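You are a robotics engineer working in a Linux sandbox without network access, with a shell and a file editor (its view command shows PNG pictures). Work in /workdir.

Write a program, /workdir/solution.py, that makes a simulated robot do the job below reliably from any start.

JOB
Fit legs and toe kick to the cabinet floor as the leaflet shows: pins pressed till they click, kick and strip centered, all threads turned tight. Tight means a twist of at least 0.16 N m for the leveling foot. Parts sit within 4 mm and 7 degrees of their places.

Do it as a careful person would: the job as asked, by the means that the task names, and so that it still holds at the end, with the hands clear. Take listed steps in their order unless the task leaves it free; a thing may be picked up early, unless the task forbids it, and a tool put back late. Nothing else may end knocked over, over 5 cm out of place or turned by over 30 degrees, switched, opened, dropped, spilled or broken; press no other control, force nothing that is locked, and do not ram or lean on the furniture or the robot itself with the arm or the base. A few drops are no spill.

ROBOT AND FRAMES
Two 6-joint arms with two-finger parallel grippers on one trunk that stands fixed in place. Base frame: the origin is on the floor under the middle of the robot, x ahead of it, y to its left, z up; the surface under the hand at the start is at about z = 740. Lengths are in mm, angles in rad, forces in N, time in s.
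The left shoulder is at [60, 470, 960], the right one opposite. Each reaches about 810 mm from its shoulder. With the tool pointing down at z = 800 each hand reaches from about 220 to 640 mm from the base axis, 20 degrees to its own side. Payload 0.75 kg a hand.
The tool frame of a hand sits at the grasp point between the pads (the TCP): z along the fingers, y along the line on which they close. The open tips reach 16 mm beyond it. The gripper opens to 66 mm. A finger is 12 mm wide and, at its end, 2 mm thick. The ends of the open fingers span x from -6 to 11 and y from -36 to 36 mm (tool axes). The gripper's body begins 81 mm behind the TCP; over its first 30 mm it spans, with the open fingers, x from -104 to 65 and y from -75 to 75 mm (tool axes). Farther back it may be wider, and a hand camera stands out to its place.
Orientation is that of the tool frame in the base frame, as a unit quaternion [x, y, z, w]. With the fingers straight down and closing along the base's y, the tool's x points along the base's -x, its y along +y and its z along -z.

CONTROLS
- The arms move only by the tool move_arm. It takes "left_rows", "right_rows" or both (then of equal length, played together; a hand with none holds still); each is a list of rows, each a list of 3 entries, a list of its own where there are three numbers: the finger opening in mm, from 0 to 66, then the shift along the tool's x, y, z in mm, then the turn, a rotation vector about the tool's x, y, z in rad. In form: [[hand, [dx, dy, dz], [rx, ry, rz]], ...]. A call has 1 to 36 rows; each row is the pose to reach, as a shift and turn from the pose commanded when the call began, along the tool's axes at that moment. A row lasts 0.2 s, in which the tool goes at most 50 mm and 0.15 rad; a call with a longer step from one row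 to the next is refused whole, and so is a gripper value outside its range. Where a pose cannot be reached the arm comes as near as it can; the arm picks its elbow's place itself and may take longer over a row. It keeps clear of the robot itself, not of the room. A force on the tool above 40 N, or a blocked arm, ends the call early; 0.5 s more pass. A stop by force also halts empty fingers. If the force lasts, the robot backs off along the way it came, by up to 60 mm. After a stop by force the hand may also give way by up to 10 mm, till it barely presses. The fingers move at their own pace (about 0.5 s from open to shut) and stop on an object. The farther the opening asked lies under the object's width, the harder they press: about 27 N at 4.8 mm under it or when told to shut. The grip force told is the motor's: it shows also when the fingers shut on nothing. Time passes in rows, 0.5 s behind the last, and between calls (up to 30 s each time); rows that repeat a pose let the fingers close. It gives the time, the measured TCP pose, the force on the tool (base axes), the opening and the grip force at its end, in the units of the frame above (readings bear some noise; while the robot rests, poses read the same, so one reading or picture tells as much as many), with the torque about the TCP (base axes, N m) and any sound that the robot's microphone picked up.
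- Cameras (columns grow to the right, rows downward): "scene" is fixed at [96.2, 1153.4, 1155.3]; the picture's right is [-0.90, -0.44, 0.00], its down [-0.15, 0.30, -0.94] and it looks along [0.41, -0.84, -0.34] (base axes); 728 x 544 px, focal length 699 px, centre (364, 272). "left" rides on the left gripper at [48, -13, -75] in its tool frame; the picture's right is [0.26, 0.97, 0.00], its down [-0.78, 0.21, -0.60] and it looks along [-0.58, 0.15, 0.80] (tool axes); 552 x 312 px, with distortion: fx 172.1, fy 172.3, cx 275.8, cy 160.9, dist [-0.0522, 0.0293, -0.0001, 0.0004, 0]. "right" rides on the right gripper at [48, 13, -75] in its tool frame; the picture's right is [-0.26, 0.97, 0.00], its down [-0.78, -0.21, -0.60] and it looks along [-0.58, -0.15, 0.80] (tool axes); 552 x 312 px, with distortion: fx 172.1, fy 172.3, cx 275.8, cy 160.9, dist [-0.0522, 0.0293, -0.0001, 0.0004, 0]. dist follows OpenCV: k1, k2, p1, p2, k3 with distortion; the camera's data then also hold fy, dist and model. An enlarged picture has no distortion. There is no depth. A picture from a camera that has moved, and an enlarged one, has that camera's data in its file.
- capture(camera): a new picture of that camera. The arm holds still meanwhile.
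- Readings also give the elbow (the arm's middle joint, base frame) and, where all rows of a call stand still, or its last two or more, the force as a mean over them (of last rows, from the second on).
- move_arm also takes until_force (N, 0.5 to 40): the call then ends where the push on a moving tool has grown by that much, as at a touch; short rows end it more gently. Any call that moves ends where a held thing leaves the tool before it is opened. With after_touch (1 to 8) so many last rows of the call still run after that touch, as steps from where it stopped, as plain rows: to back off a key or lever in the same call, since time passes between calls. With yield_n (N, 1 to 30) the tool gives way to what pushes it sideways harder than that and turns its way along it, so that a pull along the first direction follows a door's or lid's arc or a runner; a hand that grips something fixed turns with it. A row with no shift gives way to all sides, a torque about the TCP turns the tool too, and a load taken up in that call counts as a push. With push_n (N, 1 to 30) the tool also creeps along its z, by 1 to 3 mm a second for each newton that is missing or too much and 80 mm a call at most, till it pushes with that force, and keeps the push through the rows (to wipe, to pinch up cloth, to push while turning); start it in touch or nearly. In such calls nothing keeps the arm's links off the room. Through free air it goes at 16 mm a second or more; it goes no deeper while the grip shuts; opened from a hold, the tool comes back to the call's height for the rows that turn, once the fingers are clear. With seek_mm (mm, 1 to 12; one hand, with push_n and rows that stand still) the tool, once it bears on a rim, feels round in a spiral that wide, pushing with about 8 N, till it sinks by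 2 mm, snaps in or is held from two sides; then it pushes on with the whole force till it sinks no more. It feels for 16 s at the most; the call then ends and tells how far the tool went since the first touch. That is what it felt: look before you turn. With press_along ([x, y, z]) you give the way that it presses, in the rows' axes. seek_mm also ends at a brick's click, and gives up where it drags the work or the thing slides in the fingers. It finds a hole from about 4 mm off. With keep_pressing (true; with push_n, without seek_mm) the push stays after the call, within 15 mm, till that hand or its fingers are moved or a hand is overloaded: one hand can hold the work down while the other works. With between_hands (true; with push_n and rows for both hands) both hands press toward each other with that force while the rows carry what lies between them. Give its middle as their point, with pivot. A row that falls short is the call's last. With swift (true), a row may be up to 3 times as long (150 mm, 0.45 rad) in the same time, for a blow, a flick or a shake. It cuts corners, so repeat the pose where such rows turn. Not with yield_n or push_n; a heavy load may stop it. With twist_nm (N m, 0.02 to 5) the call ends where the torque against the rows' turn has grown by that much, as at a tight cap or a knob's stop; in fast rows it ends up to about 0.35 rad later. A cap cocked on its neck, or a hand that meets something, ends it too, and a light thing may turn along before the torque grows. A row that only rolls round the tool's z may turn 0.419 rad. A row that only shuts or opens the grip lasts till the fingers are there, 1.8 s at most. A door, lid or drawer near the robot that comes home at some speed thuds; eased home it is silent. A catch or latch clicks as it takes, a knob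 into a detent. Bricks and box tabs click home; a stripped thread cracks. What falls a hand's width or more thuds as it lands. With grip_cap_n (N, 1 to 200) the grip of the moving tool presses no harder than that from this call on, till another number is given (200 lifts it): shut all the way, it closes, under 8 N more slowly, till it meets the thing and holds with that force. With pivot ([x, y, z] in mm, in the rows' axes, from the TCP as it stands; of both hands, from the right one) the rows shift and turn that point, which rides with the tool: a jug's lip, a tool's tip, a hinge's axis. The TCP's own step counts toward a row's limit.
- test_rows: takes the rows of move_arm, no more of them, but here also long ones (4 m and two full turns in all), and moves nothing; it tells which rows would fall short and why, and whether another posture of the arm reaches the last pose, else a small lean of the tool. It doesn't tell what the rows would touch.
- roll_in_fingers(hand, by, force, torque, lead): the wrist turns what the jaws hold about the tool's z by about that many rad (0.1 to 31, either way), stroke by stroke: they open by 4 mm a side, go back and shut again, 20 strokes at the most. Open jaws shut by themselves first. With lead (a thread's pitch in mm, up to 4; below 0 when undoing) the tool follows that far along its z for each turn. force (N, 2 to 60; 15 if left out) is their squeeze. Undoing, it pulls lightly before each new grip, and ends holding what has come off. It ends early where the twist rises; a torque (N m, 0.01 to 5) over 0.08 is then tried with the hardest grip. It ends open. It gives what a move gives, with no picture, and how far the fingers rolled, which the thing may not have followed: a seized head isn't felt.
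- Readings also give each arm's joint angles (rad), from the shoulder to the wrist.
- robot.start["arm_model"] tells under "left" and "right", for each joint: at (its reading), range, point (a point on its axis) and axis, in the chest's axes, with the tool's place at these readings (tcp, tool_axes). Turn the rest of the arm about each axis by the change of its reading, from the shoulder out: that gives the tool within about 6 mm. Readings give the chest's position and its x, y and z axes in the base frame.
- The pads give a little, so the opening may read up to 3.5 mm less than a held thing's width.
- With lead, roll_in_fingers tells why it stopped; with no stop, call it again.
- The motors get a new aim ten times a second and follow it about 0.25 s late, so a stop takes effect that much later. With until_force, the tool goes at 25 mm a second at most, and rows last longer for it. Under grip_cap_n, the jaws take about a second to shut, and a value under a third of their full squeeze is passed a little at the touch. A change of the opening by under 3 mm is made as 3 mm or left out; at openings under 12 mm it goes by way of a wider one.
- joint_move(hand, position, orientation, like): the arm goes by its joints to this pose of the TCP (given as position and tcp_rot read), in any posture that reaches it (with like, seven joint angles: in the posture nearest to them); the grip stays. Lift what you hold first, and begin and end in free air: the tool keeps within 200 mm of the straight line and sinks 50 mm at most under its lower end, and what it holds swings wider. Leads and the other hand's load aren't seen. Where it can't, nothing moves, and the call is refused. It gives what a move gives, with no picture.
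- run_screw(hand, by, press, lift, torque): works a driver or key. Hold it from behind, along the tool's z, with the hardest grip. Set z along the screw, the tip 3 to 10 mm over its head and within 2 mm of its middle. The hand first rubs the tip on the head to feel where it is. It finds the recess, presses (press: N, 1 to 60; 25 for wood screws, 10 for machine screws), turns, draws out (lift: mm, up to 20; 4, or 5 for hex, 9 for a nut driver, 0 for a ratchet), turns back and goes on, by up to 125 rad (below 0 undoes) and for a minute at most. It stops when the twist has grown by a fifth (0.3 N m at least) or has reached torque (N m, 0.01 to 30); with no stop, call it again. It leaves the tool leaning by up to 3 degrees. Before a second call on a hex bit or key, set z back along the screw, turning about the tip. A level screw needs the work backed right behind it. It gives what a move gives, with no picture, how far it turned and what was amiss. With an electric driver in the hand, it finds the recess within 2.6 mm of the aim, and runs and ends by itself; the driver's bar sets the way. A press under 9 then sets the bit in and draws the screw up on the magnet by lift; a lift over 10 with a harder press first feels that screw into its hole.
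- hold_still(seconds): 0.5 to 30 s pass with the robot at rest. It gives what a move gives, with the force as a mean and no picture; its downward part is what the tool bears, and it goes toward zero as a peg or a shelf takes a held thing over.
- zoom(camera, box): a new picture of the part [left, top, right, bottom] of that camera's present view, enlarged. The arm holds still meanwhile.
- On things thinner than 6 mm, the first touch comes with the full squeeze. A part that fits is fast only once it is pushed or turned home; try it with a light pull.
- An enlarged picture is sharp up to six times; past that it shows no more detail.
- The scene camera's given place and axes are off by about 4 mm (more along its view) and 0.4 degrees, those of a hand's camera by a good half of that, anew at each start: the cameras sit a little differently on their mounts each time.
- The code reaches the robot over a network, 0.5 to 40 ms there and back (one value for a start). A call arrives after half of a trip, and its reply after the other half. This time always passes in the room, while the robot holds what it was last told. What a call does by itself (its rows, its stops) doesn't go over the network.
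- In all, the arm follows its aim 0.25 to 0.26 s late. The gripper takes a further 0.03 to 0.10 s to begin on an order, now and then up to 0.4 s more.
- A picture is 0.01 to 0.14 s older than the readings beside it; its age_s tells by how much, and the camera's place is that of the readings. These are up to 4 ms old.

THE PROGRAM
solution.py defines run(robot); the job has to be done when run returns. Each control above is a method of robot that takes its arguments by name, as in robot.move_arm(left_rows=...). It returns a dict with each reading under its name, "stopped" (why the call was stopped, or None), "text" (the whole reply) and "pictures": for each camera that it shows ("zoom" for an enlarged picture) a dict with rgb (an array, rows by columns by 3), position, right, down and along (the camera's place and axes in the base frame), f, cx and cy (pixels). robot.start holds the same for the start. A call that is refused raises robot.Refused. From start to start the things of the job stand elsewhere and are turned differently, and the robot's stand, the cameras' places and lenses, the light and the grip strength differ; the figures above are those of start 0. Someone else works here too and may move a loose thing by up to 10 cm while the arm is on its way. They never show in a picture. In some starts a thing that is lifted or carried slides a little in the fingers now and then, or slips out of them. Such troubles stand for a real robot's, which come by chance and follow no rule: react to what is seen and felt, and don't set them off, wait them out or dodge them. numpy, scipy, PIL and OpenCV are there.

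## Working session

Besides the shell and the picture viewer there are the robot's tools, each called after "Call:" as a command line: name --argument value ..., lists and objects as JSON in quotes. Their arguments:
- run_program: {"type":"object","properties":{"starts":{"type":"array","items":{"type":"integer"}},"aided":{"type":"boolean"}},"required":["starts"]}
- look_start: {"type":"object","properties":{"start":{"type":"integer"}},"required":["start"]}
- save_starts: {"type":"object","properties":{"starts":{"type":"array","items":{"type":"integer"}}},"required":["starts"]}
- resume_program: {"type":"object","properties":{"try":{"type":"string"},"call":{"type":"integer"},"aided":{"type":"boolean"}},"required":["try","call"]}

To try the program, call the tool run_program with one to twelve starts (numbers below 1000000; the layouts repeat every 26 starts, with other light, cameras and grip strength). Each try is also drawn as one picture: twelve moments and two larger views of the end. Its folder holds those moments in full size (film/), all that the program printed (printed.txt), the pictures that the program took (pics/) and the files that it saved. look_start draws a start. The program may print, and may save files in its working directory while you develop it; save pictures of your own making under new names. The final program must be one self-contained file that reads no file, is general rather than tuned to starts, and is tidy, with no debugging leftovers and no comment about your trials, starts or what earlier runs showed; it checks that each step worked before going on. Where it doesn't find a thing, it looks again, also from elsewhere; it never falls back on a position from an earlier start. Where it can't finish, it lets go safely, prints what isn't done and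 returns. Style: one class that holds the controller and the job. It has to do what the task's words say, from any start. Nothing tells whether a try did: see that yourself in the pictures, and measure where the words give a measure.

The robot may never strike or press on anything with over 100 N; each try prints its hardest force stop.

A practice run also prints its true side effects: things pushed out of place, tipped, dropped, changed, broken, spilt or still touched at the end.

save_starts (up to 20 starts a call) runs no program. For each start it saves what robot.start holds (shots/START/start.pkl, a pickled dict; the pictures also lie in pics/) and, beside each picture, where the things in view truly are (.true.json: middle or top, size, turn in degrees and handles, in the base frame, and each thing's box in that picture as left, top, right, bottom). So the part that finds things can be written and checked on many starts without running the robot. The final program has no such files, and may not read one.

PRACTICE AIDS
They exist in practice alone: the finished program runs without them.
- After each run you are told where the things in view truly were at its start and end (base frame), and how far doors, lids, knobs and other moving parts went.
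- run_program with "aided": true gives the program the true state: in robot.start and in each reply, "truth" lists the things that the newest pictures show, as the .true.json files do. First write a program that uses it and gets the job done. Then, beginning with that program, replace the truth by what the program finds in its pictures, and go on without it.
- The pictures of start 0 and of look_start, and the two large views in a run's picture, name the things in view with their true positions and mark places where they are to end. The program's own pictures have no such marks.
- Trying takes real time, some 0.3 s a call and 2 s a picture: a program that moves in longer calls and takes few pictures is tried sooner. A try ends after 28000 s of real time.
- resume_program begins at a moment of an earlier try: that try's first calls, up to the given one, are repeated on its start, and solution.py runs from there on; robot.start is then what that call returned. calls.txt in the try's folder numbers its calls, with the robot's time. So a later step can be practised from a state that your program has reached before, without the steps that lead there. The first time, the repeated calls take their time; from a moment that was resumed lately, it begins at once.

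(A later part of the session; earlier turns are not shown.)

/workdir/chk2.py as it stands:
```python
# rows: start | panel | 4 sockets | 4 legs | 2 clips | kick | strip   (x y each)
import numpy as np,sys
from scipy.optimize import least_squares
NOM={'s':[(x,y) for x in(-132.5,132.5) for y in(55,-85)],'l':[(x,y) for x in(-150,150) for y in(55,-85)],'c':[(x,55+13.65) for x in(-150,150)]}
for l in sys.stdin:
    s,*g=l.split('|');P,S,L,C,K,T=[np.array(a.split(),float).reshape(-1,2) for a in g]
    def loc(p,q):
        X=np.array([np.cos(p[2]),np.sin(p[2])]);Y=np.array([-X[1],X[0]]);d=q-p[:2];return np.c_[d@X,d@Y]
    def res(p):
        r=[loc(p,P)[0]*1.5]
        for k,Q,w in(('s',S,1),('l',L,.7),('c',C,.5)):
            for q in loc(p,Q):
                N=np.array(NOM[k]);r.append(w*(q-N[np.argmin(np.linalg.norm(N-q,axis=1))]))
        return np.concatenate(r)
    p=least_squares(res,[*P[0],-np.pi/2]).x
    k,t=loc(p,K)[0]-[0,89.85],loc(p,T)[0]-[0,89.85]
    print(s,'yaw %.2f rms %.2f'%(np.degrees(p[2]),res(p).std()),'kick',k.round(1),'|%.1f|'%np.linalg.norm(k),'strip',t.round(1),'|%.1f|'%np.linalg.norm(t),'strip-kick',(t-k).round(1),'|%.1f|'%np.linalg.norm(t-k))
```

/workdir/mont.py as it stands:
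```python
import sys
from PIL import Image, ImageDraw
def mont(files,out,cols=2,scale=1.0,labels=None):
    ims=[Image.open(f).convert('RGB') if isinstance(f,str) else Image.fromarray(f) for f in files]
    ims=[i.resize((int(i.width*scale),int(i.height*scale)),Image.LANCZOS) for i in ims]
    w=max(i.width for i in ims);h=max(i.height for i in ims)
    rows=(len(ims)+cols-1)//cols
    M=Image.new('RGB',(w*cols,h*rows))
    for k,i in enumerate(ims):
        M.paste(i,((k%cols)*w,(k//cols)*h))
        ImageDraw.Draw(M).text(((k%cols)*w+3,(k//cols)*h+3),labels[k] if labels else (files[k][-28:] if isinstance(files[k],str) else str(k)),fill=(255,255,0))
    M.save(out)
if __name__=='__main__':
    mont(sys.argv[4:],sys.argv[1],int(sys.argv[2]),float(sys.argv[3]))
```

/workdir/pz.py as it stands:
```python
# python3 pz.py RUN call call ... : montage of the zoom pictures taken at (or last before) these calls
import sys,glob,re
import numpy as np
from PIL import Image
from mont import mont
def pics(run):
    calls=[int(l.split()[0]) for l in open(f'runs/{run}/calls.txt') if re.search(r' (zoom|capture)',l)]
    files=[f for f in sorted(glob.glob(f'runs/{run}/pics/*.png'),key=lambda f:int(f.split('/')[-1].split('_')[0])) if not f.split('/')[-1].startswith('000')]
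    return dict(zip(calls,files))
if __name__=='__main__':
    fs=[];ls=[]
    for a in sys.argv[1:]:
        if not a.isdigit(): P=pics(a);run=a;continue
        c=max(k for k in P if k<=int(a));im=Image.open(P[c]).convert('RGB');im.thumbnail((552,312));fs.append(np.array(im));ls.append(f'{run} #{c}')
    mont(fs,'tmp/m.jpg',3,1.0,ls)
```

Call:
run_program --starts '[53,55,57,59,61,63,67,68,72,77]'

```text
start 53: the program ran to its end; ended at 1439 s after 908 calls; force stops 0; side effects: none; picture: runs/052_start53/film.png
truly, at the start (base frame, mm): cabinet floor panel middle [422.0, 205.0, 749.0], turned -88.0 degrees; leg socket middle [402.0, 460.0, 757.0], turned -21.0 degrees; square leg middle [394.0, -70.0, 791.0], turned 114.0 degrees; leg socket middle [359.0, 543.0, 757.0], turned 3.0 degrees; square leg middle [584.0, -63.0, 791.0], turned 178.0 degrees; leg socket middle [504.0, 455.0, 757.0], turned 90.0 degrees; square leg middle [467.0, -218.0, 791.0], turned -145.0 degrees; leg socket middle [486.0, 550.0, 757.0], turned 9.0 degrees; square leg middle [600.0, -250.0, 791.0], turned 86.0 degrees; toe kick clip middle [657.0, 567.0, 754.0], turned 8.0 degrees; toe kick clip middle [679.0, 480.0, 754.0], turned 62.0 degrees; toe kick middle [641.0, 180.0, 786.0], turned -96.0 degrees; sealing strip middle [578.0, 200.0, 748.0], turned -90.0 degrees; locking pin middle [442.0, 699.0, 748.0], turned -142.0 degrees; leveling foot middle [661.0, -112.0, 752.0], turned 152.0 degrees; locking pin middle [610.0, 665.0, 748.0], turned -22.0 degrees
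truly, at the end (base frame, mm): cabinet floor panel middle [422.0, 205.0, 749.0], turned -88.0 degrees; leg socket middle [473.0, 338.0, 766.0], turned -88.0 degrees; square leg middle [472.0, 356.0, 813.0], turned 92.0 degrees; leg socket middle [341.0, 70.0, 766.0], turned 90.0 degrees; square leg middle [340.0, 52.0, 813.0], turned 180.0 degrees; leg socket middle [480.0, 73.0, 766.0], turned 92.0 degrees; square leg middle [480.0, 56.0, 813.0], turned 92.0 degrees; leg socket middle [333.0, 335.0, 766.0], turned -90.0 degrees; square leg middle [333.0, 352.0, 813.0], turned 0.0 degrees; toe kick clip middle [494.0, 56.0, 798.0], turned -88.0 degrees; toe kick clip middle [485.0, 356.0, 798.0], turned -88.0 degrees; toe kick middle [512.0, 209.0, 826.0], turned -88.0 degrees; sealing strip middle [514.0, 208.0, 862.0], turned -88.0 degrees; locking pin middle [474.0, 312.0, 761.0], turned -99.0 degrees; leveling foot middle [340.0, 52.0, 864.0], turned 137.0 degrees; locking pin middle [334.0, 308.0, 762.0], turned -91.0 degrees
A pin is not where it was; looking for it.
All parts are fitted.

start 55: the program ran to its end; ended at 1402 s after 899 calls; force stops 1, the hardest at 40 N; side effects: none; picture: runs/052_start55/film.png
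truly, at the start (base frame, mm): cabinet floor panel middle [408.0, 103.0, 749.0], turned -94.0 degrees; leg socket middle [307.0, 359.0, 757.0], turned -12.0 degrees; square leg middle [315.0, -163.0, 791.0], turned -155.0 degrees; leg socket middle [344.0, 426.0, 757.0], turned 1.0 degrees; square leg middle [510.0, -146.0, 791.0], turned 163.0 degrees; leg socket middle [487.0, 374.0, 757.0], turned -37.0 degrees; square leg middle [504.0, -284.0, 791.0], turned -51.0 degrees; leg socket middle [463.0, 632.0, 757.0], turned 22.0 degrees; square leg middle [298.0, -260.0, 791.0], turned -24.0 degrees; toe kick clip middle [678.0, 465.0, 754.0], turned 158.0 degrees; toe kick clip middle [724.0, 342.0, 754.0], turned -5.0 degrees; toe kick middle [660.0, 89.0, 786.0], turned -91.0 degrees; sealing strip middle [607.0, 170.0, 748.0], turned -90.0 degrees; locking pin middle [578.0, 637.0, 748.0], turned -171.0 degrees; leveling foot middle [439.0, -429.0, 752.0], turned -22.0 degrees; locking pin middle [446.0, 479.0, 748.0], turned -154.0 degrees
truly, at the end (base frame, mm): cabinet floor panel middle [408.0, 102.0, 749.0], turned -94.0 degrees; leg socket middle [315.0, -25.0, 766.0], turned 85.0 degrees; square leg middle [472.0, 247.0, 813.0], turned 176.0 degrees; leg socket middle [332.0, 240.0, 766.0], turned -95.0 degrees; square leg middle [334.0, 257.0, 813.0], turned 173.0 degrees; leg socket middle [454.0, -34.0, 766.0], turned 86.0 degrees; square leg middle [452.0, -51.0, 813.0], turned -4.0 degrees; leg socket middle [471.0, 230.0, 766.0], turned -94.0 degrees; square leg middle [313.0, -42.0, 813.0], turned -97.0 degrees; toe kick clip middle [486.0, 246.0, 798.0], turned -94.0 degrees; toe kick clip middle [466.0, -52.0, 798.0], turned -94.0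 degrees; toe kick middle [498.0, 95.0, 826.0], turned -94.0 degrees; sealing strip middle [500.0, 97.0, 862.0], turned -94.0 degrees; locking pin middle [470.0, 204.0, 761.0], turned -111.0 degrees; leveling foot middle [453.0, -51.0, 864.0], turned -16.0 degrees; locking pin middle [456.0, -8.0, 761.0], turned 70.0 degrees
Trouble with foot 2: the right hand met something.
All parts are fitted.

start 57: the program ran to its end; ended at 1463 s after 942 calls; force stops 0; side effects: none; picture: runs/052_start57/film.png
truly, at the start (base frame, mm): cabinet floor panel middle [391.0, 88.0, 749.0], turned -92.0 degrees; leg socket middle [602.0, 614.0, 757.0], turned 65.0 degrees; square leg middle [370.0, -358.0, 791.0], turned 57.0 degrees; leg socket middle [452.0, 371.0, 757.0], turned -5.0 degrees; square leg middle [474.0, -249.0, 791.0], turned -98.0 degrees; leg socket middle [549.0, 385.0, 757.0], turned -83.0 degrees; square leg middle [520.0, -296.0, 791.0], turned -89.0 degrees; leg socket middle [310.0, 584.0, 757.0], turned -157.0 degrees; square leg middle [434.0, -159.0, 791.0], turned 14.0 degrees; toe kick clip middle [658.0, 373.0, 754.0], turned 79.0 degrees; toe kick clip middle [772.0, 413.0, 754.0], turned 88.0 degrees; toe kick middle [635.0, 99.0, 786.0], turned -90.0 degrees; sealing strip middle [550.0, 65.0, 748.0], turned -90.0 degrees; locking pin middle [371.0, 421.0, 748.0], turned 120.0 degrees; leveling foot middle [317.0, -192.0, 752.0], turned -123.0 degrees; locking pin middle [320.0, 345.0, 748.0], turned -6.0 degrees
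truly, at the end (base frame, mm): cabinet floor panel middle [392.0, 89.0, 749.0], turned -92.0 degrees; leg socket middle [441.0, -46.0, 766.0], turned 88.0 degrees; square leg middle [300.0, -57.0, 813.0], turned -5.0 degrees; leg socket middle [312.0, 225.0, 766.0], turned -94.0 degrees; square leg middle [440.0, -64.0, 813.0], turned -92.0 degrees; leg socket middle [451.0, 220.0, 766.0], turned -92.0 degrees; square leg middle [313.0, 242.0, 813.0], turned 85.0 degrees; leg socket middle [301.0, -40.0, 766.0], turned 86.0 degrees; square leg middle [452.0, 237.0, 813.0], turned -92.0 degrees; toe kick clip middle [466.0, 237.0, 798.0], turned -92.0 degrees; toe kick clip middle [453.0, -64.0, 798.0], turned -92.0 degrees; toe kick middle [482.0, 85.0, 826.0], turned -92.0 degrees; sealing strip middle [483.0, 85.0, 862.0], turned -92.0 degrees; locking pin middle [442.0, -19.0, 761.0], turned 73.0 degrees; leveling foot middle [452.0, 237.0, 864.0], turned -126.0 degrees; locking pin middle [451.0, 193.0, 764.0], turned -134.0 degrees
All parts are fitted.

start 59: the program ran to its end; ended at 1463 s after 918 calls; force stops 0; side effects: none; picture: runs/052_start59/film.png
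truly, at the start (base frame, mm): cabinet floor panel middle [374.0, 137.0, 749.0], turned -91.0 degrees; leg socket middle [272.0, 455.0, 757.0], turned -110.0 degrees; square leg middle [399.0, -229.0, 791.0], turned 40.0 degrees; leg socket middle [356.0, 628.0, 757.0], turned -14.0 degrees; square leg middle [394.0, -104.0, 791.0], turned 143.0 degrees; leg socket middle [652.0, 284.0, 757.0], turned 68.0 degrees; square leg middle [588.0, -73.0, 791.0], turned -27.0 degrees; leg socket middle [444.0, 476.0, 757.0], turned -23.0 degrees; square leg middle [300.0, -107.0, 791.0], turned 106.0 degrees; toe kick clip middle [639.0, 393.0, 754.0], turned -60.0 degrees; toe kick clip middle [569.0, 568.0, 754.0], turned -176.0 degrees; toe kick middle [578.0, 154.0, 786.0], turned -91.0 degrees; sealing strip middle [528.0, 150.0, 748.0], turned -90.0 degrees; locking pin middle [430.0, 659.0, 748.0], turned 139.0 degrees; leveling foot middle [307.0, -236.0, 752.0], turned 131.0 degrees; locking pin middle [357.0, 393.0, 748.0], turned -92.0 degrees
truly, at the end (base frame, mm): cabinet floor panel middle [374.0, 137.0, 749.0], turned -91.0 degrees; leg socket middle [426.0, 4.0, 766.0], turned 89.0 degrees; square leg middle [426.0, -13.0, 813.0], turned 89.0 degrees; leg socket middle [431.0, 269.0, 766.0], turned -91.0 degrees; square leg middle [292.0, 289.0, 813.0], turned 177.0 degrees; leg socket middle [287.0, 7.0, 766.0], turned 87.0 degrees; square leg middle [286.0, -11.0, 813.0], turned -94.0 degrees; leg socket middle [291.0, 272.0, 766.0], turned -92.0 degrees; square leg middle [431.0, 286.0, 813.0], turned 89.0 degrees; toe kick clip middle [439.0, -13.0, 798.0], turned -91.0 degrees; toe kick clip middle [445.0, 286.0, 798.0], turned -91.0 degrees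; toe kick middle [464.0, 137.0, 826.0], turned -91.0 degrees; sealing strip middle [466.0, 137.0, 862.0], turned -91.0 degrees; locking pin middle [431.0, 242.0, 761.0], turned -90.0 degrees; leveling foot middle [292.0, 289.0, 864.0], turned -96.0 degrees; locking pin middle [291.0, 245.0, 763.0], turned -112.0 degrees
All parts are fitted.

start 61: the program ran to its end; ended at 1494 s after 942 calls; force stops 0; side effects: none; picture: runs/052_start61/film.png
truly, at the start (base frame, mm): cabinet floor panel middle [403.0, 156.0, 749.0], turned -89.0 degrees; leg socket middle [305.0, 434.0, 757.0], turned -15.0 degrees; square leg middle [558.0, -119.0, 791.0], turned -73.0 degrees; leg socket middle [324.0, 732.0, 757.0], turned -77.0 degrees; square leg middle [537.0, -301.0, 791.0], turned -61.0 degrees; leg socket middle [663.0, 492.0, 757.0], turned 25.0 degrees; square leg middle [374.0, -107.0, 791.0], turned 158.0 degrees; leg socket middle [497.0, 501.0, 757.0], turned 0.0 degrees; square leg middle [586.0, -51.0, 791.0], turned 122.0 degrees; toe kick clip middle [401.0, 517.0, 754.0], turned 110.0 degrees; toe kick clip middle [542.0, 687.0, 754.0], turned -15.0 degrees; toe kick middle [659.0, 150.0, 786.0], turned -97.0 degrees; sealing strip middle [571.0, 181.0, 748.0], turned -87.0 degrees; locking pin middle [317.0, 629.0, 748.0], turned 178.0 degrees; leveling foot middle [406.0, -310.0, 752.0], turned 83.0 degrees; locking pin middle [293.0, 574.0, 748.0], turned 133.0 degrees
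truly, at the end (base frame, mm): cabinet floor panel middle [404.0, 155.0, 749.0], turned -89.0 degrees; leg socket middle [322.0, 20.0, 766.0], turned 90.0 degrees; square leg middle [462.0, 7.0, 813.0], turned 1.0 degrees; leg socket middle [455.0, 288.0, 766.0], turned -89.0 degrees; square leg middle [316.0, 303.0, 813.0], turned -91.0 degrees; leg socket middle [461.0, 24.0, 766.0], turned 91.0 degrees; square leg middle [455.0, 306.0, 813.0], turned 91.0 degrees; leg socket middle [315.0, 285.0, 766.0], turned -90.0 degrees; square leg middle [322.0, 3.0, 813.0], turned 179.0 degrees; toe kick clip middle [475.0, 7.0, 798.0], turned -89.0 degrees; toe kick clip middle [468.0, 306.0, 798.0], turned -89.0 degrees; toe kick middle [494.0, 157.0, 826.0], turned -89.0 degrees; sealing strip middle [496.0, 158.0, 862.0], turned -89.0 degrees; locking pin middle [456.0, 262.0, 761.0], turned -107.0 degrees; leveling foot middle [316.0, 303.0, 864.0], turned 60.0 degrees; locking pin middle [461.0, 50.0, 762.0], turned 100.0 degrees
A socket is not where it was; looking for it.
All parts are fitted.

start 63: the program ran to its end; ended at 1316 s after 837 calls; force stops 0; side effects: none; picture: runs/052_start63/film.png
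truly, at the start (base frame, mm): cabinet floor panel middle [407.0, 183.0, 749.0], turned -92.0 degrees; leg socket middle [395.0, 464.0, 757.0], turned 4.0 degrees; square leg middle [359.0, -105.0, 791.0], turned 34.0 degrees; leg socket middle [345.0, 713.0, 757.0], turned -56.0 degrees; square leg middle [506.0, -72.0, 791.0], turned 132.0 degrees; leg socket middle [430.0, 735.0, 757.0], turned 97.0 degrees; square leg middle [447.0, -109.0, 791.0], turned -39.0 degrees; leg socket middle [605.0, 675.0, 757.0], turned 103.0 degrees; square leg middle [320.0, -163.0, 791.0], turned 9.0 degrees; toe kick clip middle [596.0, 408.0, 754.0], turned -19.0 degrees; toe kick clip middle [531.0, 530.0, 754.0], turned 117.0 degrees; toe kick middle [659.0, 194.0, 786.0], turned -88.0 degrees; sealing strip middle [604.0, 141.0, 748.0], turned 90.0 degrees; locking pin middle [435.0, 562.0, 748.0], turned -133.0 degrees; leveling foot middle [531.0, -210.0, 752.0], turned -47.0 degrees; locking pin middle [277.0, 424.0, 748.0], turned -173.0 degrees
truly, at the end (base frame, mm): cabinet floor panel middle [407.0, 183.0, 749.0], turned -92.0 degrees; leg socket middle [327.0, 319.0, 766.0], turned -94.0 degrees; square leg middle [467.0, 331.0, 813.0], turned -2.0 degrees; leg socket middle [317.0, 54.0, 766.0], turned 86.0 degrees; square leg middle [456.0, 31.0, 813.0], turned 178.0 degrees; leg socket middle [467.0, 313.0, 766.0], turned -92.0 degrees; square leg middle [328.0, 337.0, 813.0], turned 176.0 degrees; leg socket middle [457.0, 48.0, 766.0], turned 88.0 degrees; square leg middle [316.0, 37.0, 813.0], turned -5.0 degrees; toe kick clip middle [469.0, 30.0, 798.0], turned -92.0 degrees; toe kick clip middle [481.0, 330.0, 798.0], turned -92.0 degrees; toe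 kick middle [498.0, 180.0, 826.0], turned -92.0 degrees; sealing strip middle [499.0, 180.0, 862.0], turned 88.0 degrees; locking pin middle [458.0, 75.0, 761.0], turned 57.0 degrees; leveling foot middle [468.0, 331.0, 864.0], turned -138.0 degrees; locking pin middle [326.0, 293.0, 762.0], turned -112.0 degrees
A foot is not where it was; looking for it.
All parts are fitted.

start 67: the program ran to its end; ended at 1416 s after 921 calls; force stops 0; side effects: none; picture: runs/052_start67/film.png
truly, at the start (base frame, mm): cabinet floor panel middle [405.0, 209.0, 749.0], turned -93.0 degrees; leg socket middle [363.0, 720.0, 757.0], turned -163.0 degrees; square leg middle [552.0, -210.0, 791.0], turned 79.0 degrees; leg socket middle [604.0, 663.0, 757.0], turned 18.0 degrees; square leg middle [497.0, -45.0, 791.0], turned 100.0 degrees; leg socket middle [309.0, 523.0, 757.0], turned 3.0 degrees; square leg middle [320.0, -83.0, 791.0], turned -139.0 degrees; leg socket middle [602.0, 551.0, 757.0], turned 123.0 degrees; square leg middle [333.0, -332.0, 791.0], turned 135.0 degrees; toe kick clip middle [667.0, 367.0, 754.0], turned -9.0 degrees; toe kick clip middle [583.0, 451.0, 754.0], turned -166.0 degrees; toe kick middle [647.0, 125.0, 786.0], turned -92.0 degrees; sealing strip middle [579.0, 187.0, 748.0], turned -91.0 degrees; locking pin middle [511.0, 515.0, 748.0], turned 122.0 degrees; leveling foot middle [398.0, -114.0, 752.0], turned 5.0 degrees; locking pin middle [444.0, 572.0, 748.0], turned -115.0 degrees
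truly, at the end (base frame, mm): cabinet floor panel middle [404.0, 210.0, 749.0], turned -93.0 degrees; leg socket middle [452.0, 75.0, 766.0], turned 87.0 degrees; square leg middle [312.0, 64.0, 813.0], turned 176.0 degrees; leg socket middle [465.0, 339.0, 766.0], turned -93.0 degrees; square leg middle [451.0, 57.0, 813.0], turned 177.0 degrees; leg socket middle [326.0, 347.0, 766.0], turned -94.0 degrees; square leg middle [466.0, 357.0, 813.0], turned 177.0 degrees; leg socket middle [313.0, 82.0, 766.0], turned 86.0 degrees; square leg middle [327.0, 364.0, 813.0], turned -6.0 degrees; toe kick clip middle [464.0, 56.0, 798.0], turned -93.0 degrees; toe kick clip middle [479.0, 356.0, 798.0], turned -93.0 degrees; toe kick middle [495.0, 207.0, 826.0], turned -93.0 degrees; sealing strip middle [496.0, 206.0, 862.0], turned -93.0 degrees; locking pin middle [454.0, 101.0, 761.0], turned 116.0 degrees; leveling foot middle [466.0, 357.0, 864.0], turned 6.0 degrees; locking pin middle [464.0, 313.0, 762.0], turned -94.0 degrees
Trouble with leg 3: the leg has slid in the fingers.
All parts are fitted.

start 68: the program ran to its end; ended at 1536 s after 974 calls; force stops 0; side effects: none; picture: runs/052_start68/film.png
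truly, at the start (base frame, mm): cabinet floor panel middle [399.0, 140.0, 749.0], turned -88.0 degrees; leg socket middle [356.0, 402.0, 757.0], turned -45.0 degrees; square leg middle [278.0, -89.0, 791.0], turned -170.0 degrees; leg socket middle [335.0, 488.0, 757.0], turned 10.0 degrees; square leg middle [485.0, -393.0, 791.0], turned 2.0 degrees; leg socket middle [514.0, 675.0, 757.0], turned -25.0 degrees; square leg middle [569.0, -340.0, 791.0], turned -58.0 degrees; leg socket middle [779.0, 323.0, 757.0], turned 20.0 degrees; square leg middle [531.0, -230.0, 791.0], turned 140.0 degrees; toe kick clip middle [552.0, 461.0, 754.0], turned 97.0 degrees; toe kick clip middle [651.0, 548.0, 754.0], turned 87.0 degrees; toe kick middle [637.0, 58.0, 786.0], turned -96.0 degrees; sealing strip middle [577.0, 174.0, 748.0], turned -89.0 degrees; locking pin middle [416.0, 494.0, 748.0], turned -83.0 degrees; leveling foot middle [466.0, -130.0, 752.0], turned -60.0 degrees; locking pin middle [692.0, 359.0, 748.0], turned -160.0 degrees
truly, at the end (base frame, mm): cabinet floor panel middle [398.0, 141.0, 749.0], turned -88.0 degrees; leg socket middle [308.0, 270.0, 766.0], turned -89.0 degrees; square leg middle [447.0, 293.0, 813.0], turned -178.0 degrees; leg socket middle [458.0, 10.0, 766.0], turned 92.0 degrees; square leg middle [308.0, 287.0, 813.0], turned -90.0 degrees; leg socket middle [448.0, 275.0, 766.0], turned -88.0 degrees; square leg middle [319.0, -13.0, 813.0], turned -90.0 degrees; leg socket middle [319.0, 5.0, 766.0], turned 91.0 degrees; square leg middle [459.0, -7.0, 813.0], turned -178.0 degrees; toe kick clip middle [460.0, 293.0, 798.0], turned -88.0 degrees; toe kick clip middle [472.0, -7.0, 798.0], turned -88.0 degrees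; toe kick middle [489.0, 145.0, 826.0], turned -88.0 degrees; sealing strip middle [490.0, 144.0, 862.0], turned -88.0 degrees; locking pin middle [449.0, 249.0, 761.0], turned -87.0 degrees; leveling foot middle [459.0, -7.0, 864.0], turned -38.0 degrees; locking pin middle [457.0, 37.0, 761.0], turned 64.0 degrees
All parts are fitted.

start 72: the program ran to its end; ended at 1367 s after 882 calls; force stops 0; side effects: none; picture: runs/052_start72/film.png
truly, at the start (base frame, mm): cabinet floor panel middle [413.0, 187.0, 749.0], turned -88.0 degrees; leg socket middle [473.0, 424.0, 757.0], turned 3.0 degrees; square leg middle [499.0, -322.0, 791.0], turned 87.0 degrees; leg socket middle [337.0, 453.0, 757.0], turned -127.0 degrees; square leg middle [503.0, -47.0, 791.0], turned 20.0 degrees; leg socket middle [384.0, 538.0, 757.0], turned -175.0 degrees; square leg middle [416.0, -113.0, 791.0], turned -62.0 degrees; leg socket middle [681.0, 436.0, 757.0], turned -2.0 degrees; square leg middle [362.0, -284.0, 791.0], turned 102.0 degrees; toe kick clip middle [593.0, 450.0, 754.0], turned -88.0 degrees; toe kick clip middle [558.0, 540.0, 754.0], turned -98.0 degrees; toe kick middle [682.0, 200.0, 786.0], turned -87.0 degrees; sealing strip middle [589.0, 115.0, 748.0], turned -85.0 degrees; locking pin middle [593.0, 613.0, 748.0], turned 35.0 degrees; leveling foot middle [350.0, -57.0, 752.0], turned 57.0 degrees; locking pin middle [427.0, 695.0, 748.0], turned -74.0 degrees
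truly, at the end (base frame, mm): cabinet floor panel middle [413.0, 187.0, 749.0], turned -88.0 degrees; leg socket middle [463.0, 322.0, 766.0], turned -88.0 degrees; square leg middle [323.0, 335.0, 813.0], turned -90.0 degrees; leg socket middle [323.0, 317.0, 766.0], turned -89.0 degrees; square leg middle [332.0, 34.0, 813.0], turned -1.0 degrees; leg socket middle [472.0, 57.0, 766.0], turned 92.0 degrees; square leg middle [462.0, 340.0, 813.0], turned -178.0 degrees; leg socket middle [332.0, 52.0, 766.0], turned 91.0 degrees; square leg middle [472.0, 39.0, 813.0], turned 92.0 degrees; toe kick clip middle [475.0, 340.0, 798.0], turned -88.0 degrees; toe kick clip middle [485.0, 40.0, 798.0], turned -88.0 degrees; toe kick middle [503.0, 191.0, 826.0], turned -88.0 degrees; sealing strip middle [505.0, 191.0, 862.0], turned -88.0 degrees; leveling foot middle [462.0, 340.0, 864.0], turned -121.0 degrees; locking pin middle [464.0, 295.0, 761.0], turned -116.0 degrees; leveling foot middle [332.0, 34.0, 864.0], turned 121.0 degrees
A socket is not where it was; looking for it.
All parts are fitted.

start 77: the program ran to its end; ended at 1458 s after 916 calls; force stops 0; side effects: none; picture: runs/052_start77/film.png
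truly, at the start (base frame, mm): cabinet floor panel middle [426.0, 111.0, 749.0], turned -89.0 degrees; leg socket middle [345.0, 359.0, 757.0], turned 168.0 degrees; square leg middle [392.0, -188.0, 791.0], turned -76.0 degrees; leg socket middle [339.0, 450.0, 757.0], turned -11.0 degrees; square leg middle [497.0, -149.0, 791.0], turned -33.0 degrees; leg socket middle [464.0, 341.0, 757.0], turned -3.0 degrees; square leg middle [410.0, -412.0, 791.0], turned 82.0 degrees; leg socket middle [438.0, 435.0, 757.0], turned -87.0 degrees; square leg middle [373.0, -299.0, 791.0], turned -12.0 degrees; toe kick clip middle [681.0, 364.0, 754.0], turned 166.0 degrees; toe kick clip middle [562.0, 591.0, 754.0], turned 132.0 degrees; toe kick middle [679.0, 74.0, 786.0], turned -99.0 degrees; sealing strip middle [594.0, 143.0, 748.0], turned -93.0 degrees; locking pin middle [272.0, 529.0, 748.0], turned 101.0 degrees; leveling foot middle [454.0, -268.0, 752.0], turned 17.0 degrees; locking pin middle [295.0, 619.0, 748.0], turned -91.0 degrees
truly, at the end (base frame, mm): cabinet floor panel middle [427.0, 109.0, 749.0], turned -89.0 degrees; leg socket middle [340.0, 240.0, 766.0], turned -90.0 degrees; square leg middle [484.0, -39.0, 813.0], turned -89.0 degrees; leg socket middle [344.0, -25.0, 766.0], turned 89.0 degrees; square leg middle [479.0, 259.0, 813.0], turned 1.0 degrees; leg socket middle [480.0, 242.0, 766.0], turned -89.0 degrees; square leg middle [344.0, -42.0, 813.0], turned 89.0 degrees; leg socket middle [484.0, -22.0, 766.0], turned 91.0 degrees; square leg middle [340.0, 258.0, 813.0], turned -1.0 degrees; toe kick clip middle [497.0, -39.0, 798.0], turned -89.0 degrees; toe kick clip middle [493.0, 259.0, 798.0], turned -89.0 degrees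; toe kick middle [518.0, 110.0, 826.0], turned -89.0 degrees; sealing strip middle [519.0, 110.0, 862.0], turned -89.0 degrees; locking pin middle [481.0, 216.0, 761.0], turned -135.0 degrees; leveling foot middle [480.0, 259.0, 864.0], turned 134.0 degrees; locking pin middle [484.0, 4.0, 763.0], turned 74.0 degrees
All parts are fitted.
```

```bash
cd /workdir && cmp solution.py tmp/final_15b.py && cmp solution.py runs/052_start53/solution.py && echo same && cat > tmp/r052.txt <<'E'
53|422 205|473 338 341 70 480 73 333 335|472 356 340 52 480 56 333 352|494 56 485 356|512 209|514 208
55|408 102|315 -25 332 240 454 -34 471 230|472 247 334 257 452 -51 313 -42|486 246 466 -52|498 95|500 97
57|392 89|441 -46 312 225 451 220 301 -40|300 -57 440 -64 313 242 452 237|466 237 453 -64|482 85|483 85
59|374 137|426 4 431 269 287 7 291 272|426 -13 292 289 286 -11 431 286|439 -13 445 286|464 137|466 137
61|404 155|322 20 455 288 461 24 315 285|462 7 316 303 455 306 322 3|475 7 468 306|494 157|496 158
63|407 183|327 319 317 54 467 313 457 48|467 331 456 31 328 337 316 37|469 30 481 330|498 180|499 180
67|404 210|452 75 465 339 326 347 313 82|312 64 451 57 466 357 327 364|464 56 479 356|495 207|496 206
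68|398 141|308 270 458 10 448 275 319 5|447 293 308 287 319 -13 459 -7|460 293 472 -7|489 145|490 144
72|413 187|463 322 323 317 472 57 332 52|323 335 332 34 462 340 472 39|475 340 485 40|503 191|505 191
77|427 109|340 240 344 -25 480 242 484 -22|484 -39 479 259 344 -42 340 258|497 -39 493 259|518 110|519 110
E
python3 chk2.py < tmp/r052.txt
for s in 57 59 77; do echo "== $s"; awk '$2>290 && $2<520' runs/052_start$s/calls.txt | awk '{printf "%s:%s%s ", $1, int($2), ($4=="move_arm"?"":"/" substr($4,1,1))}'; echo; done; grep joint_move runs/052_start55/calls.txt; python3 - <<'E'
import json,glob
print(glob.glob('/workdir/runs/052_start57/film/*'))
E
```

```text
same
53 yaw -88.47 rms 0.39 kick [-2.   0.6] |2.1| strip [-1.   2.6] |2.7| strip-kick [1.1 2. ] |2.2|
55 yaw -93.81 rms 0.38 kick [0.8 0.5] |1.0| strip [-1.3  2.4] |2.7| strip-kick [-2.1  1.9] |2.8|
57 yaw -92.32 rms 0.40 kick [0.4 0.8] |0.9| strip [0.3 1.8] |1.9| strip-kick [-0.  1.] |1.0|
59 yaw -91.05 rms 0.33 kick [-1.2  0.4] |1.2| strip [-1.2  2.4] |2.6| strip-kick [-0.  2.] |2.0|
61 yaw -88.64 rms 0.38 kick [-0.   0.6] |0.6| strip [-1.   2.7] |2.8| strip-kick [-1.  2.] |2.2|
63 yaw -92.24 rms 0.26 kick [-0.5  1.3] |1.4| strip [-0.6  2.3] |2.4| strip-kick [-0.  1.] |1.0|
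67 yaw -92.88 rms 0.33 kick [-1.7  1.3] |2.1| strip [-0.7  2.3] |2.4| strip-kick [0.9 1. ] |1.4|
68 yaw -87.77 rms 0.29 kick [-0.8  1.1] |1.4| strip [0.3 2.1] |2.1| strip-kick [1. 1.] |1.4|
72 yaw -88.08 rms 0.36 kick [-0.6  0.7] |0.9| strip [-0.5  2.7] |2.8| strip-kick [0.1 2. ] |2.0|
77 yaw -89.13 rms 0.35 kick [0.4 1.2] |1.3| strip [0.4 2.2] |2.3| strip-kick [0. 1.] |1.0|
== 57
175:290 176:292 177:292/z 178:294 179:295 180:296 181:298 182:298 183:300 184:300/z 185:305 186:306 187:306/z 188:307 189:309 190:310 191:311 192:311/z 193:319 194:320 195:320/z 196:321 197:322 198:322/z 199:324 200:325 201:326 202:328 203:329 204:330 205:331 206:337 207:338 208:338/z 209:340 210:341 211:342 212:343 213:343/z 214:351 215:356 216:357 217:357/z 218:358 219:359 220:361 221:361/z 222:362 223:363 224:365 225:367 226:368 227:369 228:370 229:382 230:383 231:383/z 232:385 233:386 234:387 235:387/z 236:392 237:393 238:395 239:396 240:397 241:398 242:402 243:403 244:403/z 245:404 246:406 247:407 248:408 249:408/z 250:415 251:416 252:416/z 253:417 254:419 255:420 256:420/z 257:423 258:424 259:425 260:426 261:428 262:429 263:430 264:431 265:435 266:436 267:436/z 268:437 269:438 270:440 271:446 272:448 273:448/z 274:449 275:450 276:451 277:453 278:453/z 279:461 280:464 281:465 282:466 283:467 284:468 285:469 286:474 287:476 288:476/z 289:477 290:478 291:479 292:481 293:481/z 294:489 295:490 296:491 297:491/z 298:492 299:493 300:495 301:495/z 302:498 303:498 304:500 305:502 306:504 307:506 308:507 309:508 310:511 311:512 312:512/z 313:513 314:515 315:516 
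== 59
179:290 180:291 181:291/z 182:299 183:301 184:302 185:302/z 186:303 187:305 188:307 189:307/z 190:309 191:310 192:311 193:312 194:314 195:316 196:317 197:318 198:321 199:323 200:323/z 201:324 202:326 203:327 204:328 205:351 206:353 207:353/z 208:354 209:356 210:357 211:358 212:360 213:360/z 214:364 215:365 216:366 217:367 218:369 219:370 220:376 221:378 222:379 223:379/z 224:380 225:381 226:382 227:382/z 228:390 229:391 230:391/z 231:392 232:394 233:395 234:395/z 235:398 236:399 237:400 238:402 239:405 240:406 241:407 242:408 243:419 244:421 245:421/z 246:422 247:423 248:424 249:424/z 250:432 251:436 252:437 253:438 254:439 255:441 256:442 257:445 258:446 259:446/z 260:448 261:449 262:450 263:450/z 264:457 265:458 266:458/z 267:459 268:461 269:462 270:462/z 271:464 272:465 273:466 274:468 275:469 276:470 277:471 278:473 279:482 280:483 281:483/z 282:485 283:485 284:487 285:487/z 286:495 287:496 288:497 289:498 290:499 291:500 292:507 293:510 294:511 295:511/z 296:512 297:513 298:515 299:515/z 
== 77
178:291 179:291/z 180:299 181:303 182:304 183:304/z 184:306 185:307 186:308 187:308/z 188:316 189:317 190:319 191:319/z 192:320 193:321 194:322 195:322/z 196:324 197:325 198:326 199:328 200:330 201:332 202:332 203:333 204:337 205:338 206:338/z 207:339 208:341 209:343 210:344 211:349 212:350 213:350/z 214:352 215:353 216:354 217:354/z 218:362 219:363 220:363/z 221:364 222:365 223:367 224:367/z 225:368 226:369 227:371 228:372 229:374 230:375 231:376 232:378 233:382 234:383 235:385 236:386 237:398 238:401 239:402 240:402/z 241:403 242:405 243:407 244:408 245:409 246:409/z 247:412 248:413 249:415 250:416 251:417 252:418 253:421 254:422 255:422/z 256:424 257:424 258:426 259:426/z 260:434 261:436 262:437 263:437/z 264:439 265:440 266:440/z 267:442 268:443 269:444 270:446 271:447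 272:447 273:448 274:456 275:457 276:457/z 277:459 278:460 279:461 280:461/z 281:469 282:470 283:471 284:473 285:474 286:475 287:476 288:481 289:482 290:482/z 291:484 292:485 293:486 294:486/z 295:494 296:496 297:497 298:497/z 299:498 300:499 301:499/z 302:501 303:502 304:503 305:505 306:508 307:509 308:510 309:512 310:514 311:515 312:515/z 313:517 314:518 
1 0.8 s joint_move
3 3.4 s joint_move
220 370.8 s joint_move
606 952.3 s joint_move
645 1013.8 s joint_move
805 1248.7 s joint_move
['/workdir/runs/052_start57/film/10_1285s.png', '/workdir/runs/052_start57/film/04_233s.png', '/workdir/runs/052_start57/film/05_359s.png', '/workdir/runs/052_start57/film/01_41s.png', '/workdir/runs/052_start57/film/06_500s.png', '/workdir/runs/052_start57/film/08_892s.png', '/workdir/runs/052_start57/film/09_1043s.png', '/workdir/runs/052_start57/film/11_1463s.png', '/workdir/runs/052_start57/film/02_94s.png', '/workdir/runs/052_start57/film/00_0s.png', '/workdir/runs/052_start57/film/07_763s.png', '/workdir/runs/052_start57/film/03_159s.png']
```

```bash
cd /workdir && python3 - <<'E'
import glob,numpy as np
from PIL import Image
from mont import mont
fs=[];ls=[]
for r in sorted(glob.glob('runs/052_start*')):
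    f=sorted(glob.glob(r+'/film/*.png'))[-1];im=Image.open(f).convert('RGB');w,h=im.size
    fs.append(np.array(im.crop((int(w*.25),int(h*.15),int(w*.8),int(h*.72))).resize((480,372),Image.LANCZOS)));ls.append(r[5:])
mont(fs,'tmp/ends.jpg',4,1.0,ls)
E
```

```text
(no output)
```

View /workdir/tmp/ends.jpg

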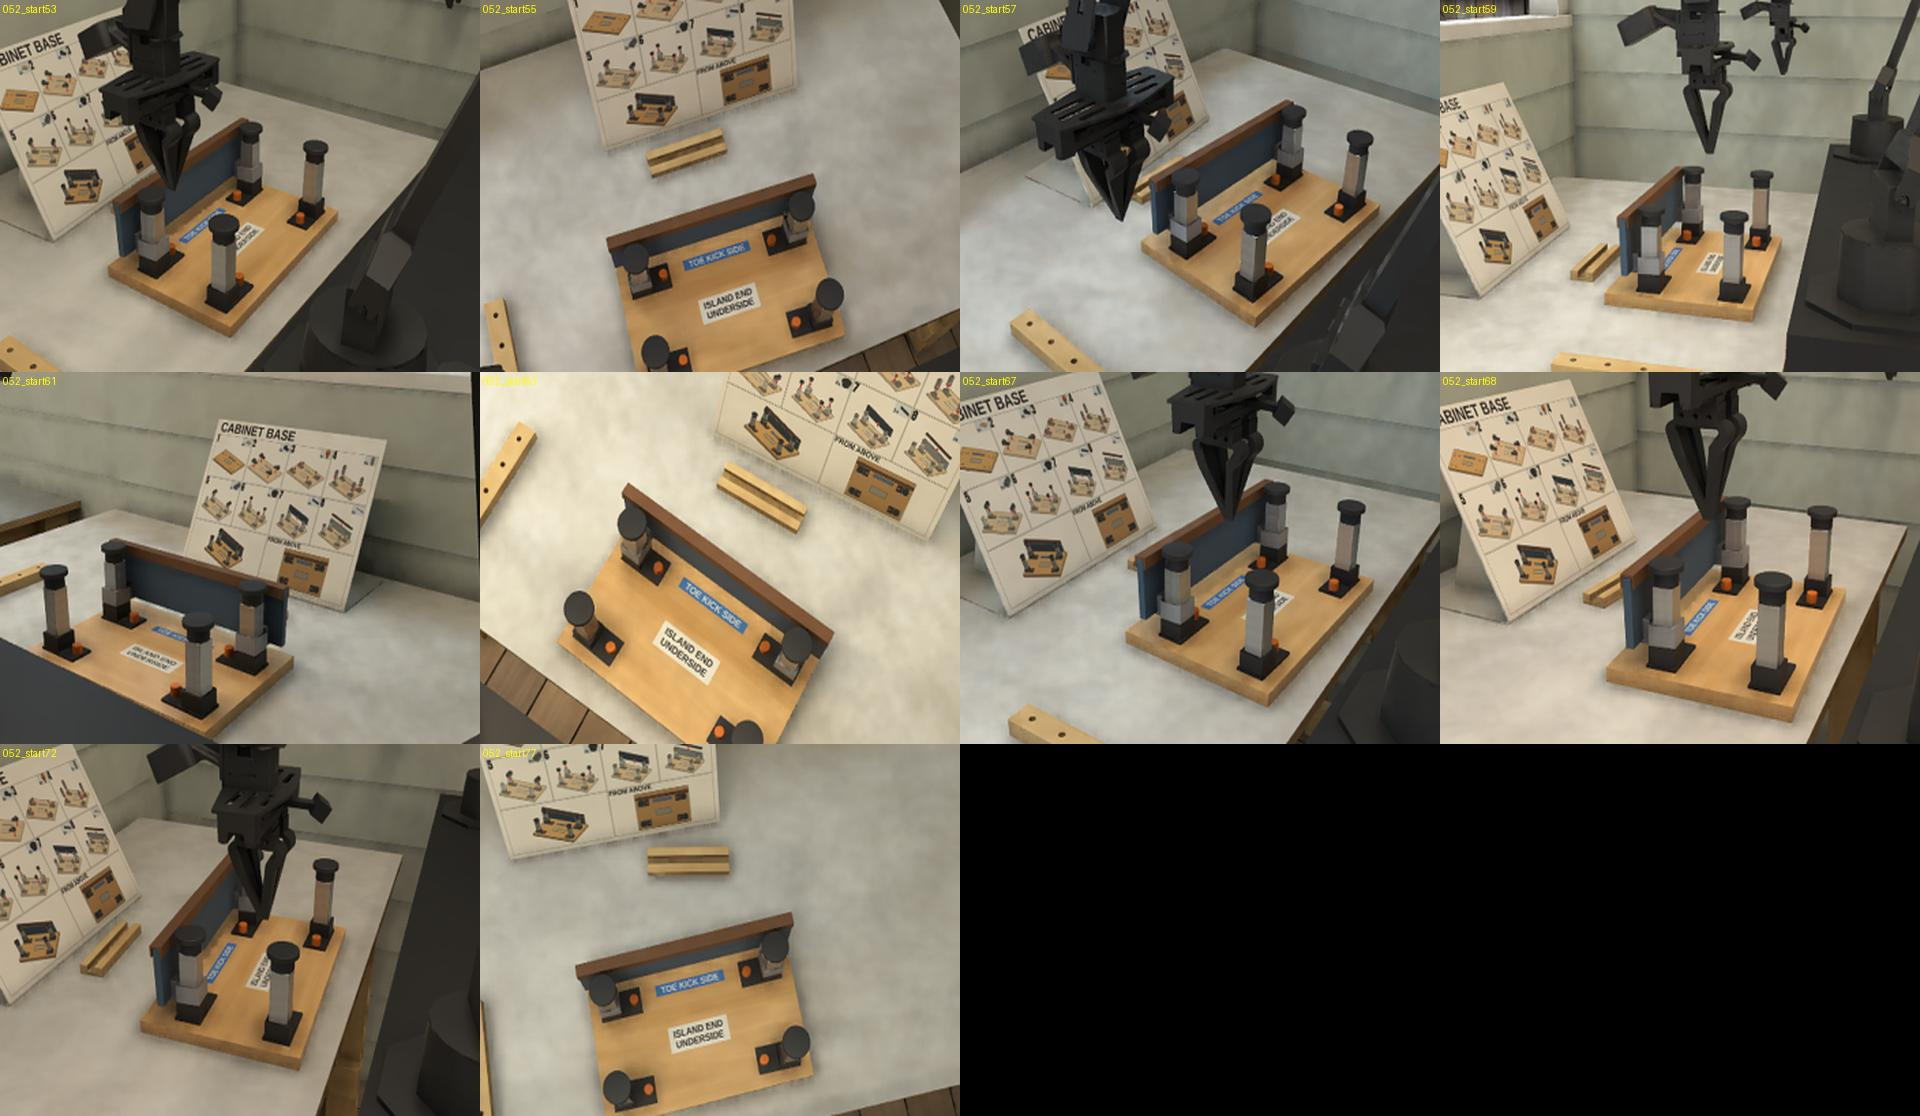

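```bash
cd /workdir && timeout 100 python3 - <<'E'
import numpy as np,re
from PIL import Image
from mont import mont
from pz import pics
fs=[];ls=[]
for r,a,b in(('052_start57',195,222),('052_start59',260,300),('052_start77',275,315)):
    P=pics(r)
    for c in sorted(P):
        if a<=c<=b:
            im=Image.open(P[c]).convert('RGB');im.thumbnail((300,170));fs.append(np.array(im));ls.append(f'{r[4:]} #{c}')
mont(fs,'tmp/m.jpg',6,1.0,ls)
E
grep -n -i -E "trial|start [0-9]|earlier run|debug|pickle|open\(|imwrite|truth" solution.py; grep -c "^class " solution.py
```

```text
1
```

View /workdir/tmp/m.jpg

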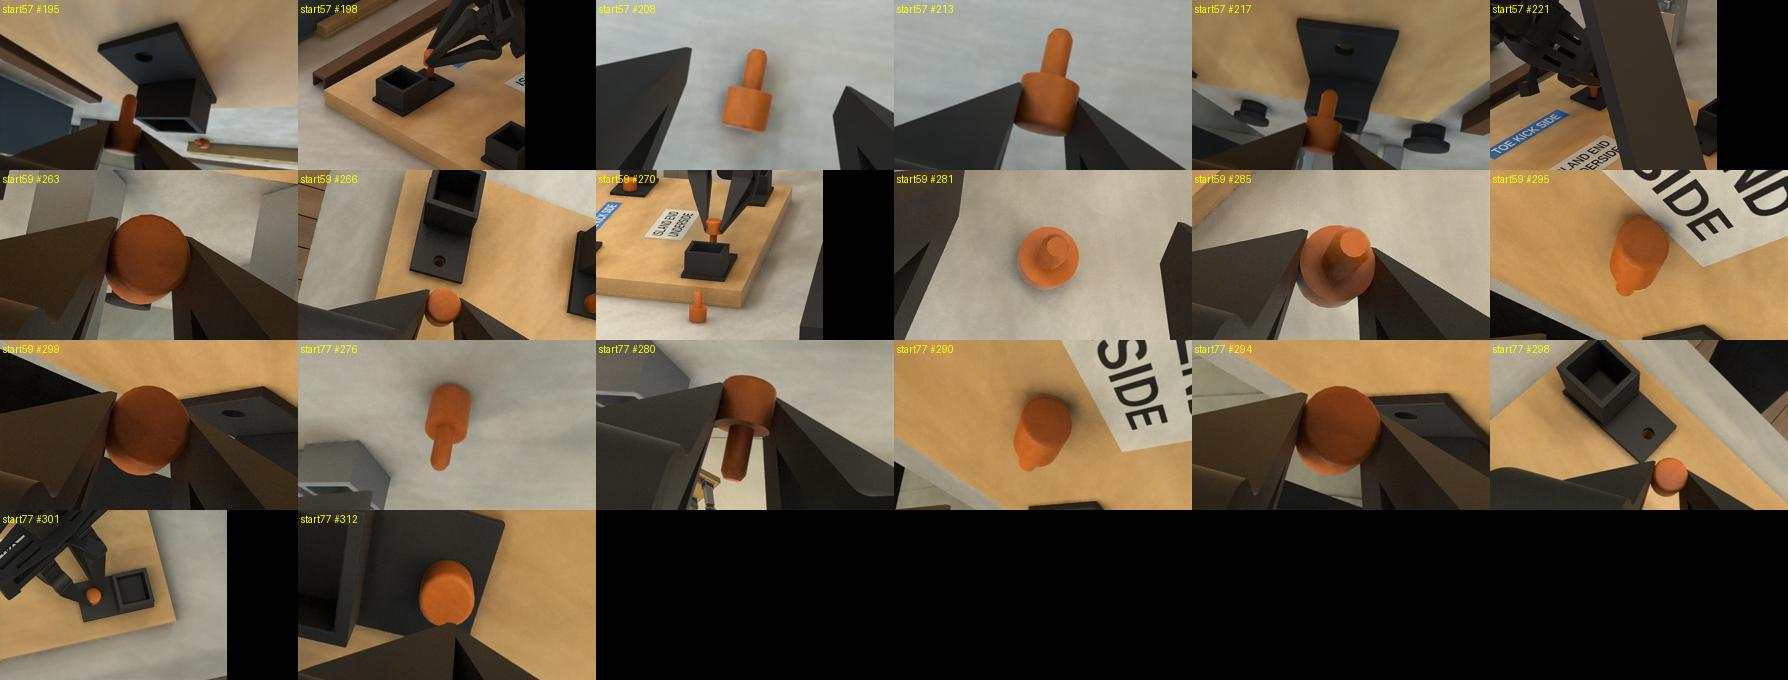

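```bash
cd /workdir && timeout 100 python3 - <<'E'
import numpy as np,re
from PIL import Image
from mont import mont
from pz import pics
fs=[];ls=[]
for r,a,b in(('052_start77',213,266),('052_start77',312,335)):
    P=pics(r)
    for c in sorted(P):
        if a<=c<=b:
            im=Image.open(P[c]).convert('RGB');im.thumbnail((300,170));fs.append(np.array(im));ls.append(f'{r[4:]} #{c}')
mont(fs,'tmp/m.jpg',6,1.0,ls)
E
```

```text
(no output)
```

View /workdir/tmp/m.jpg

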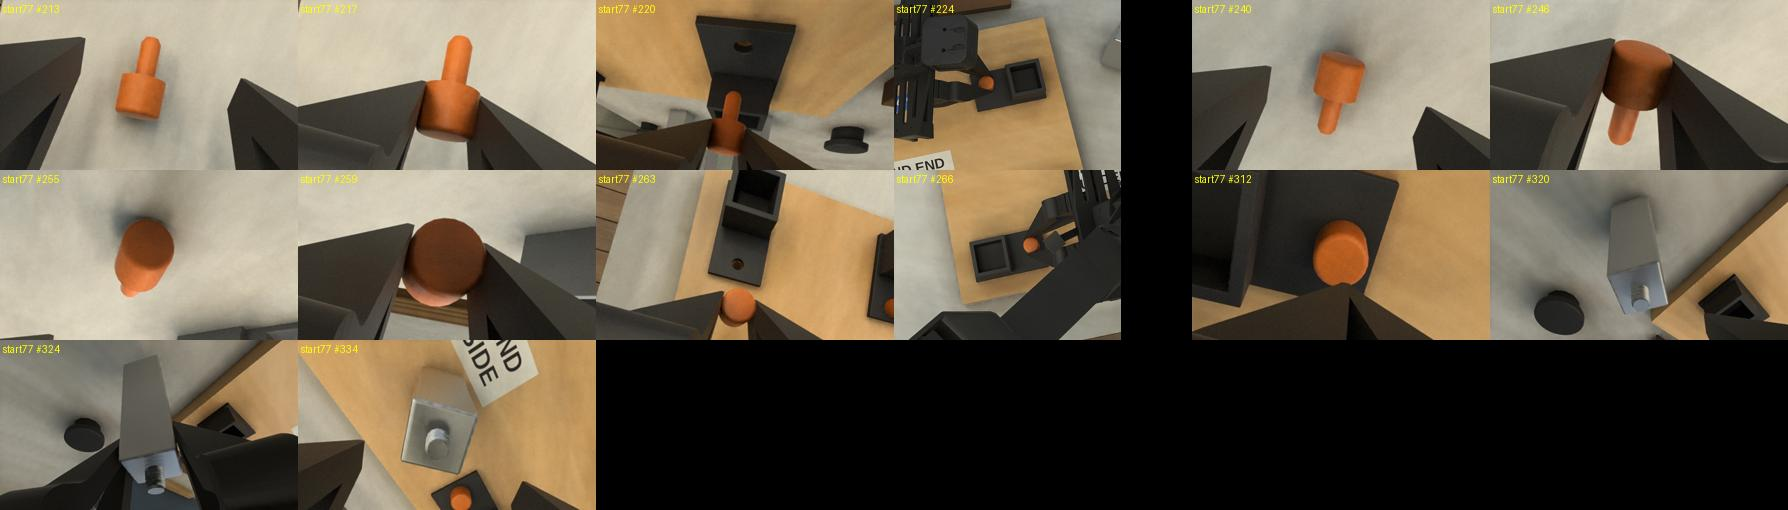

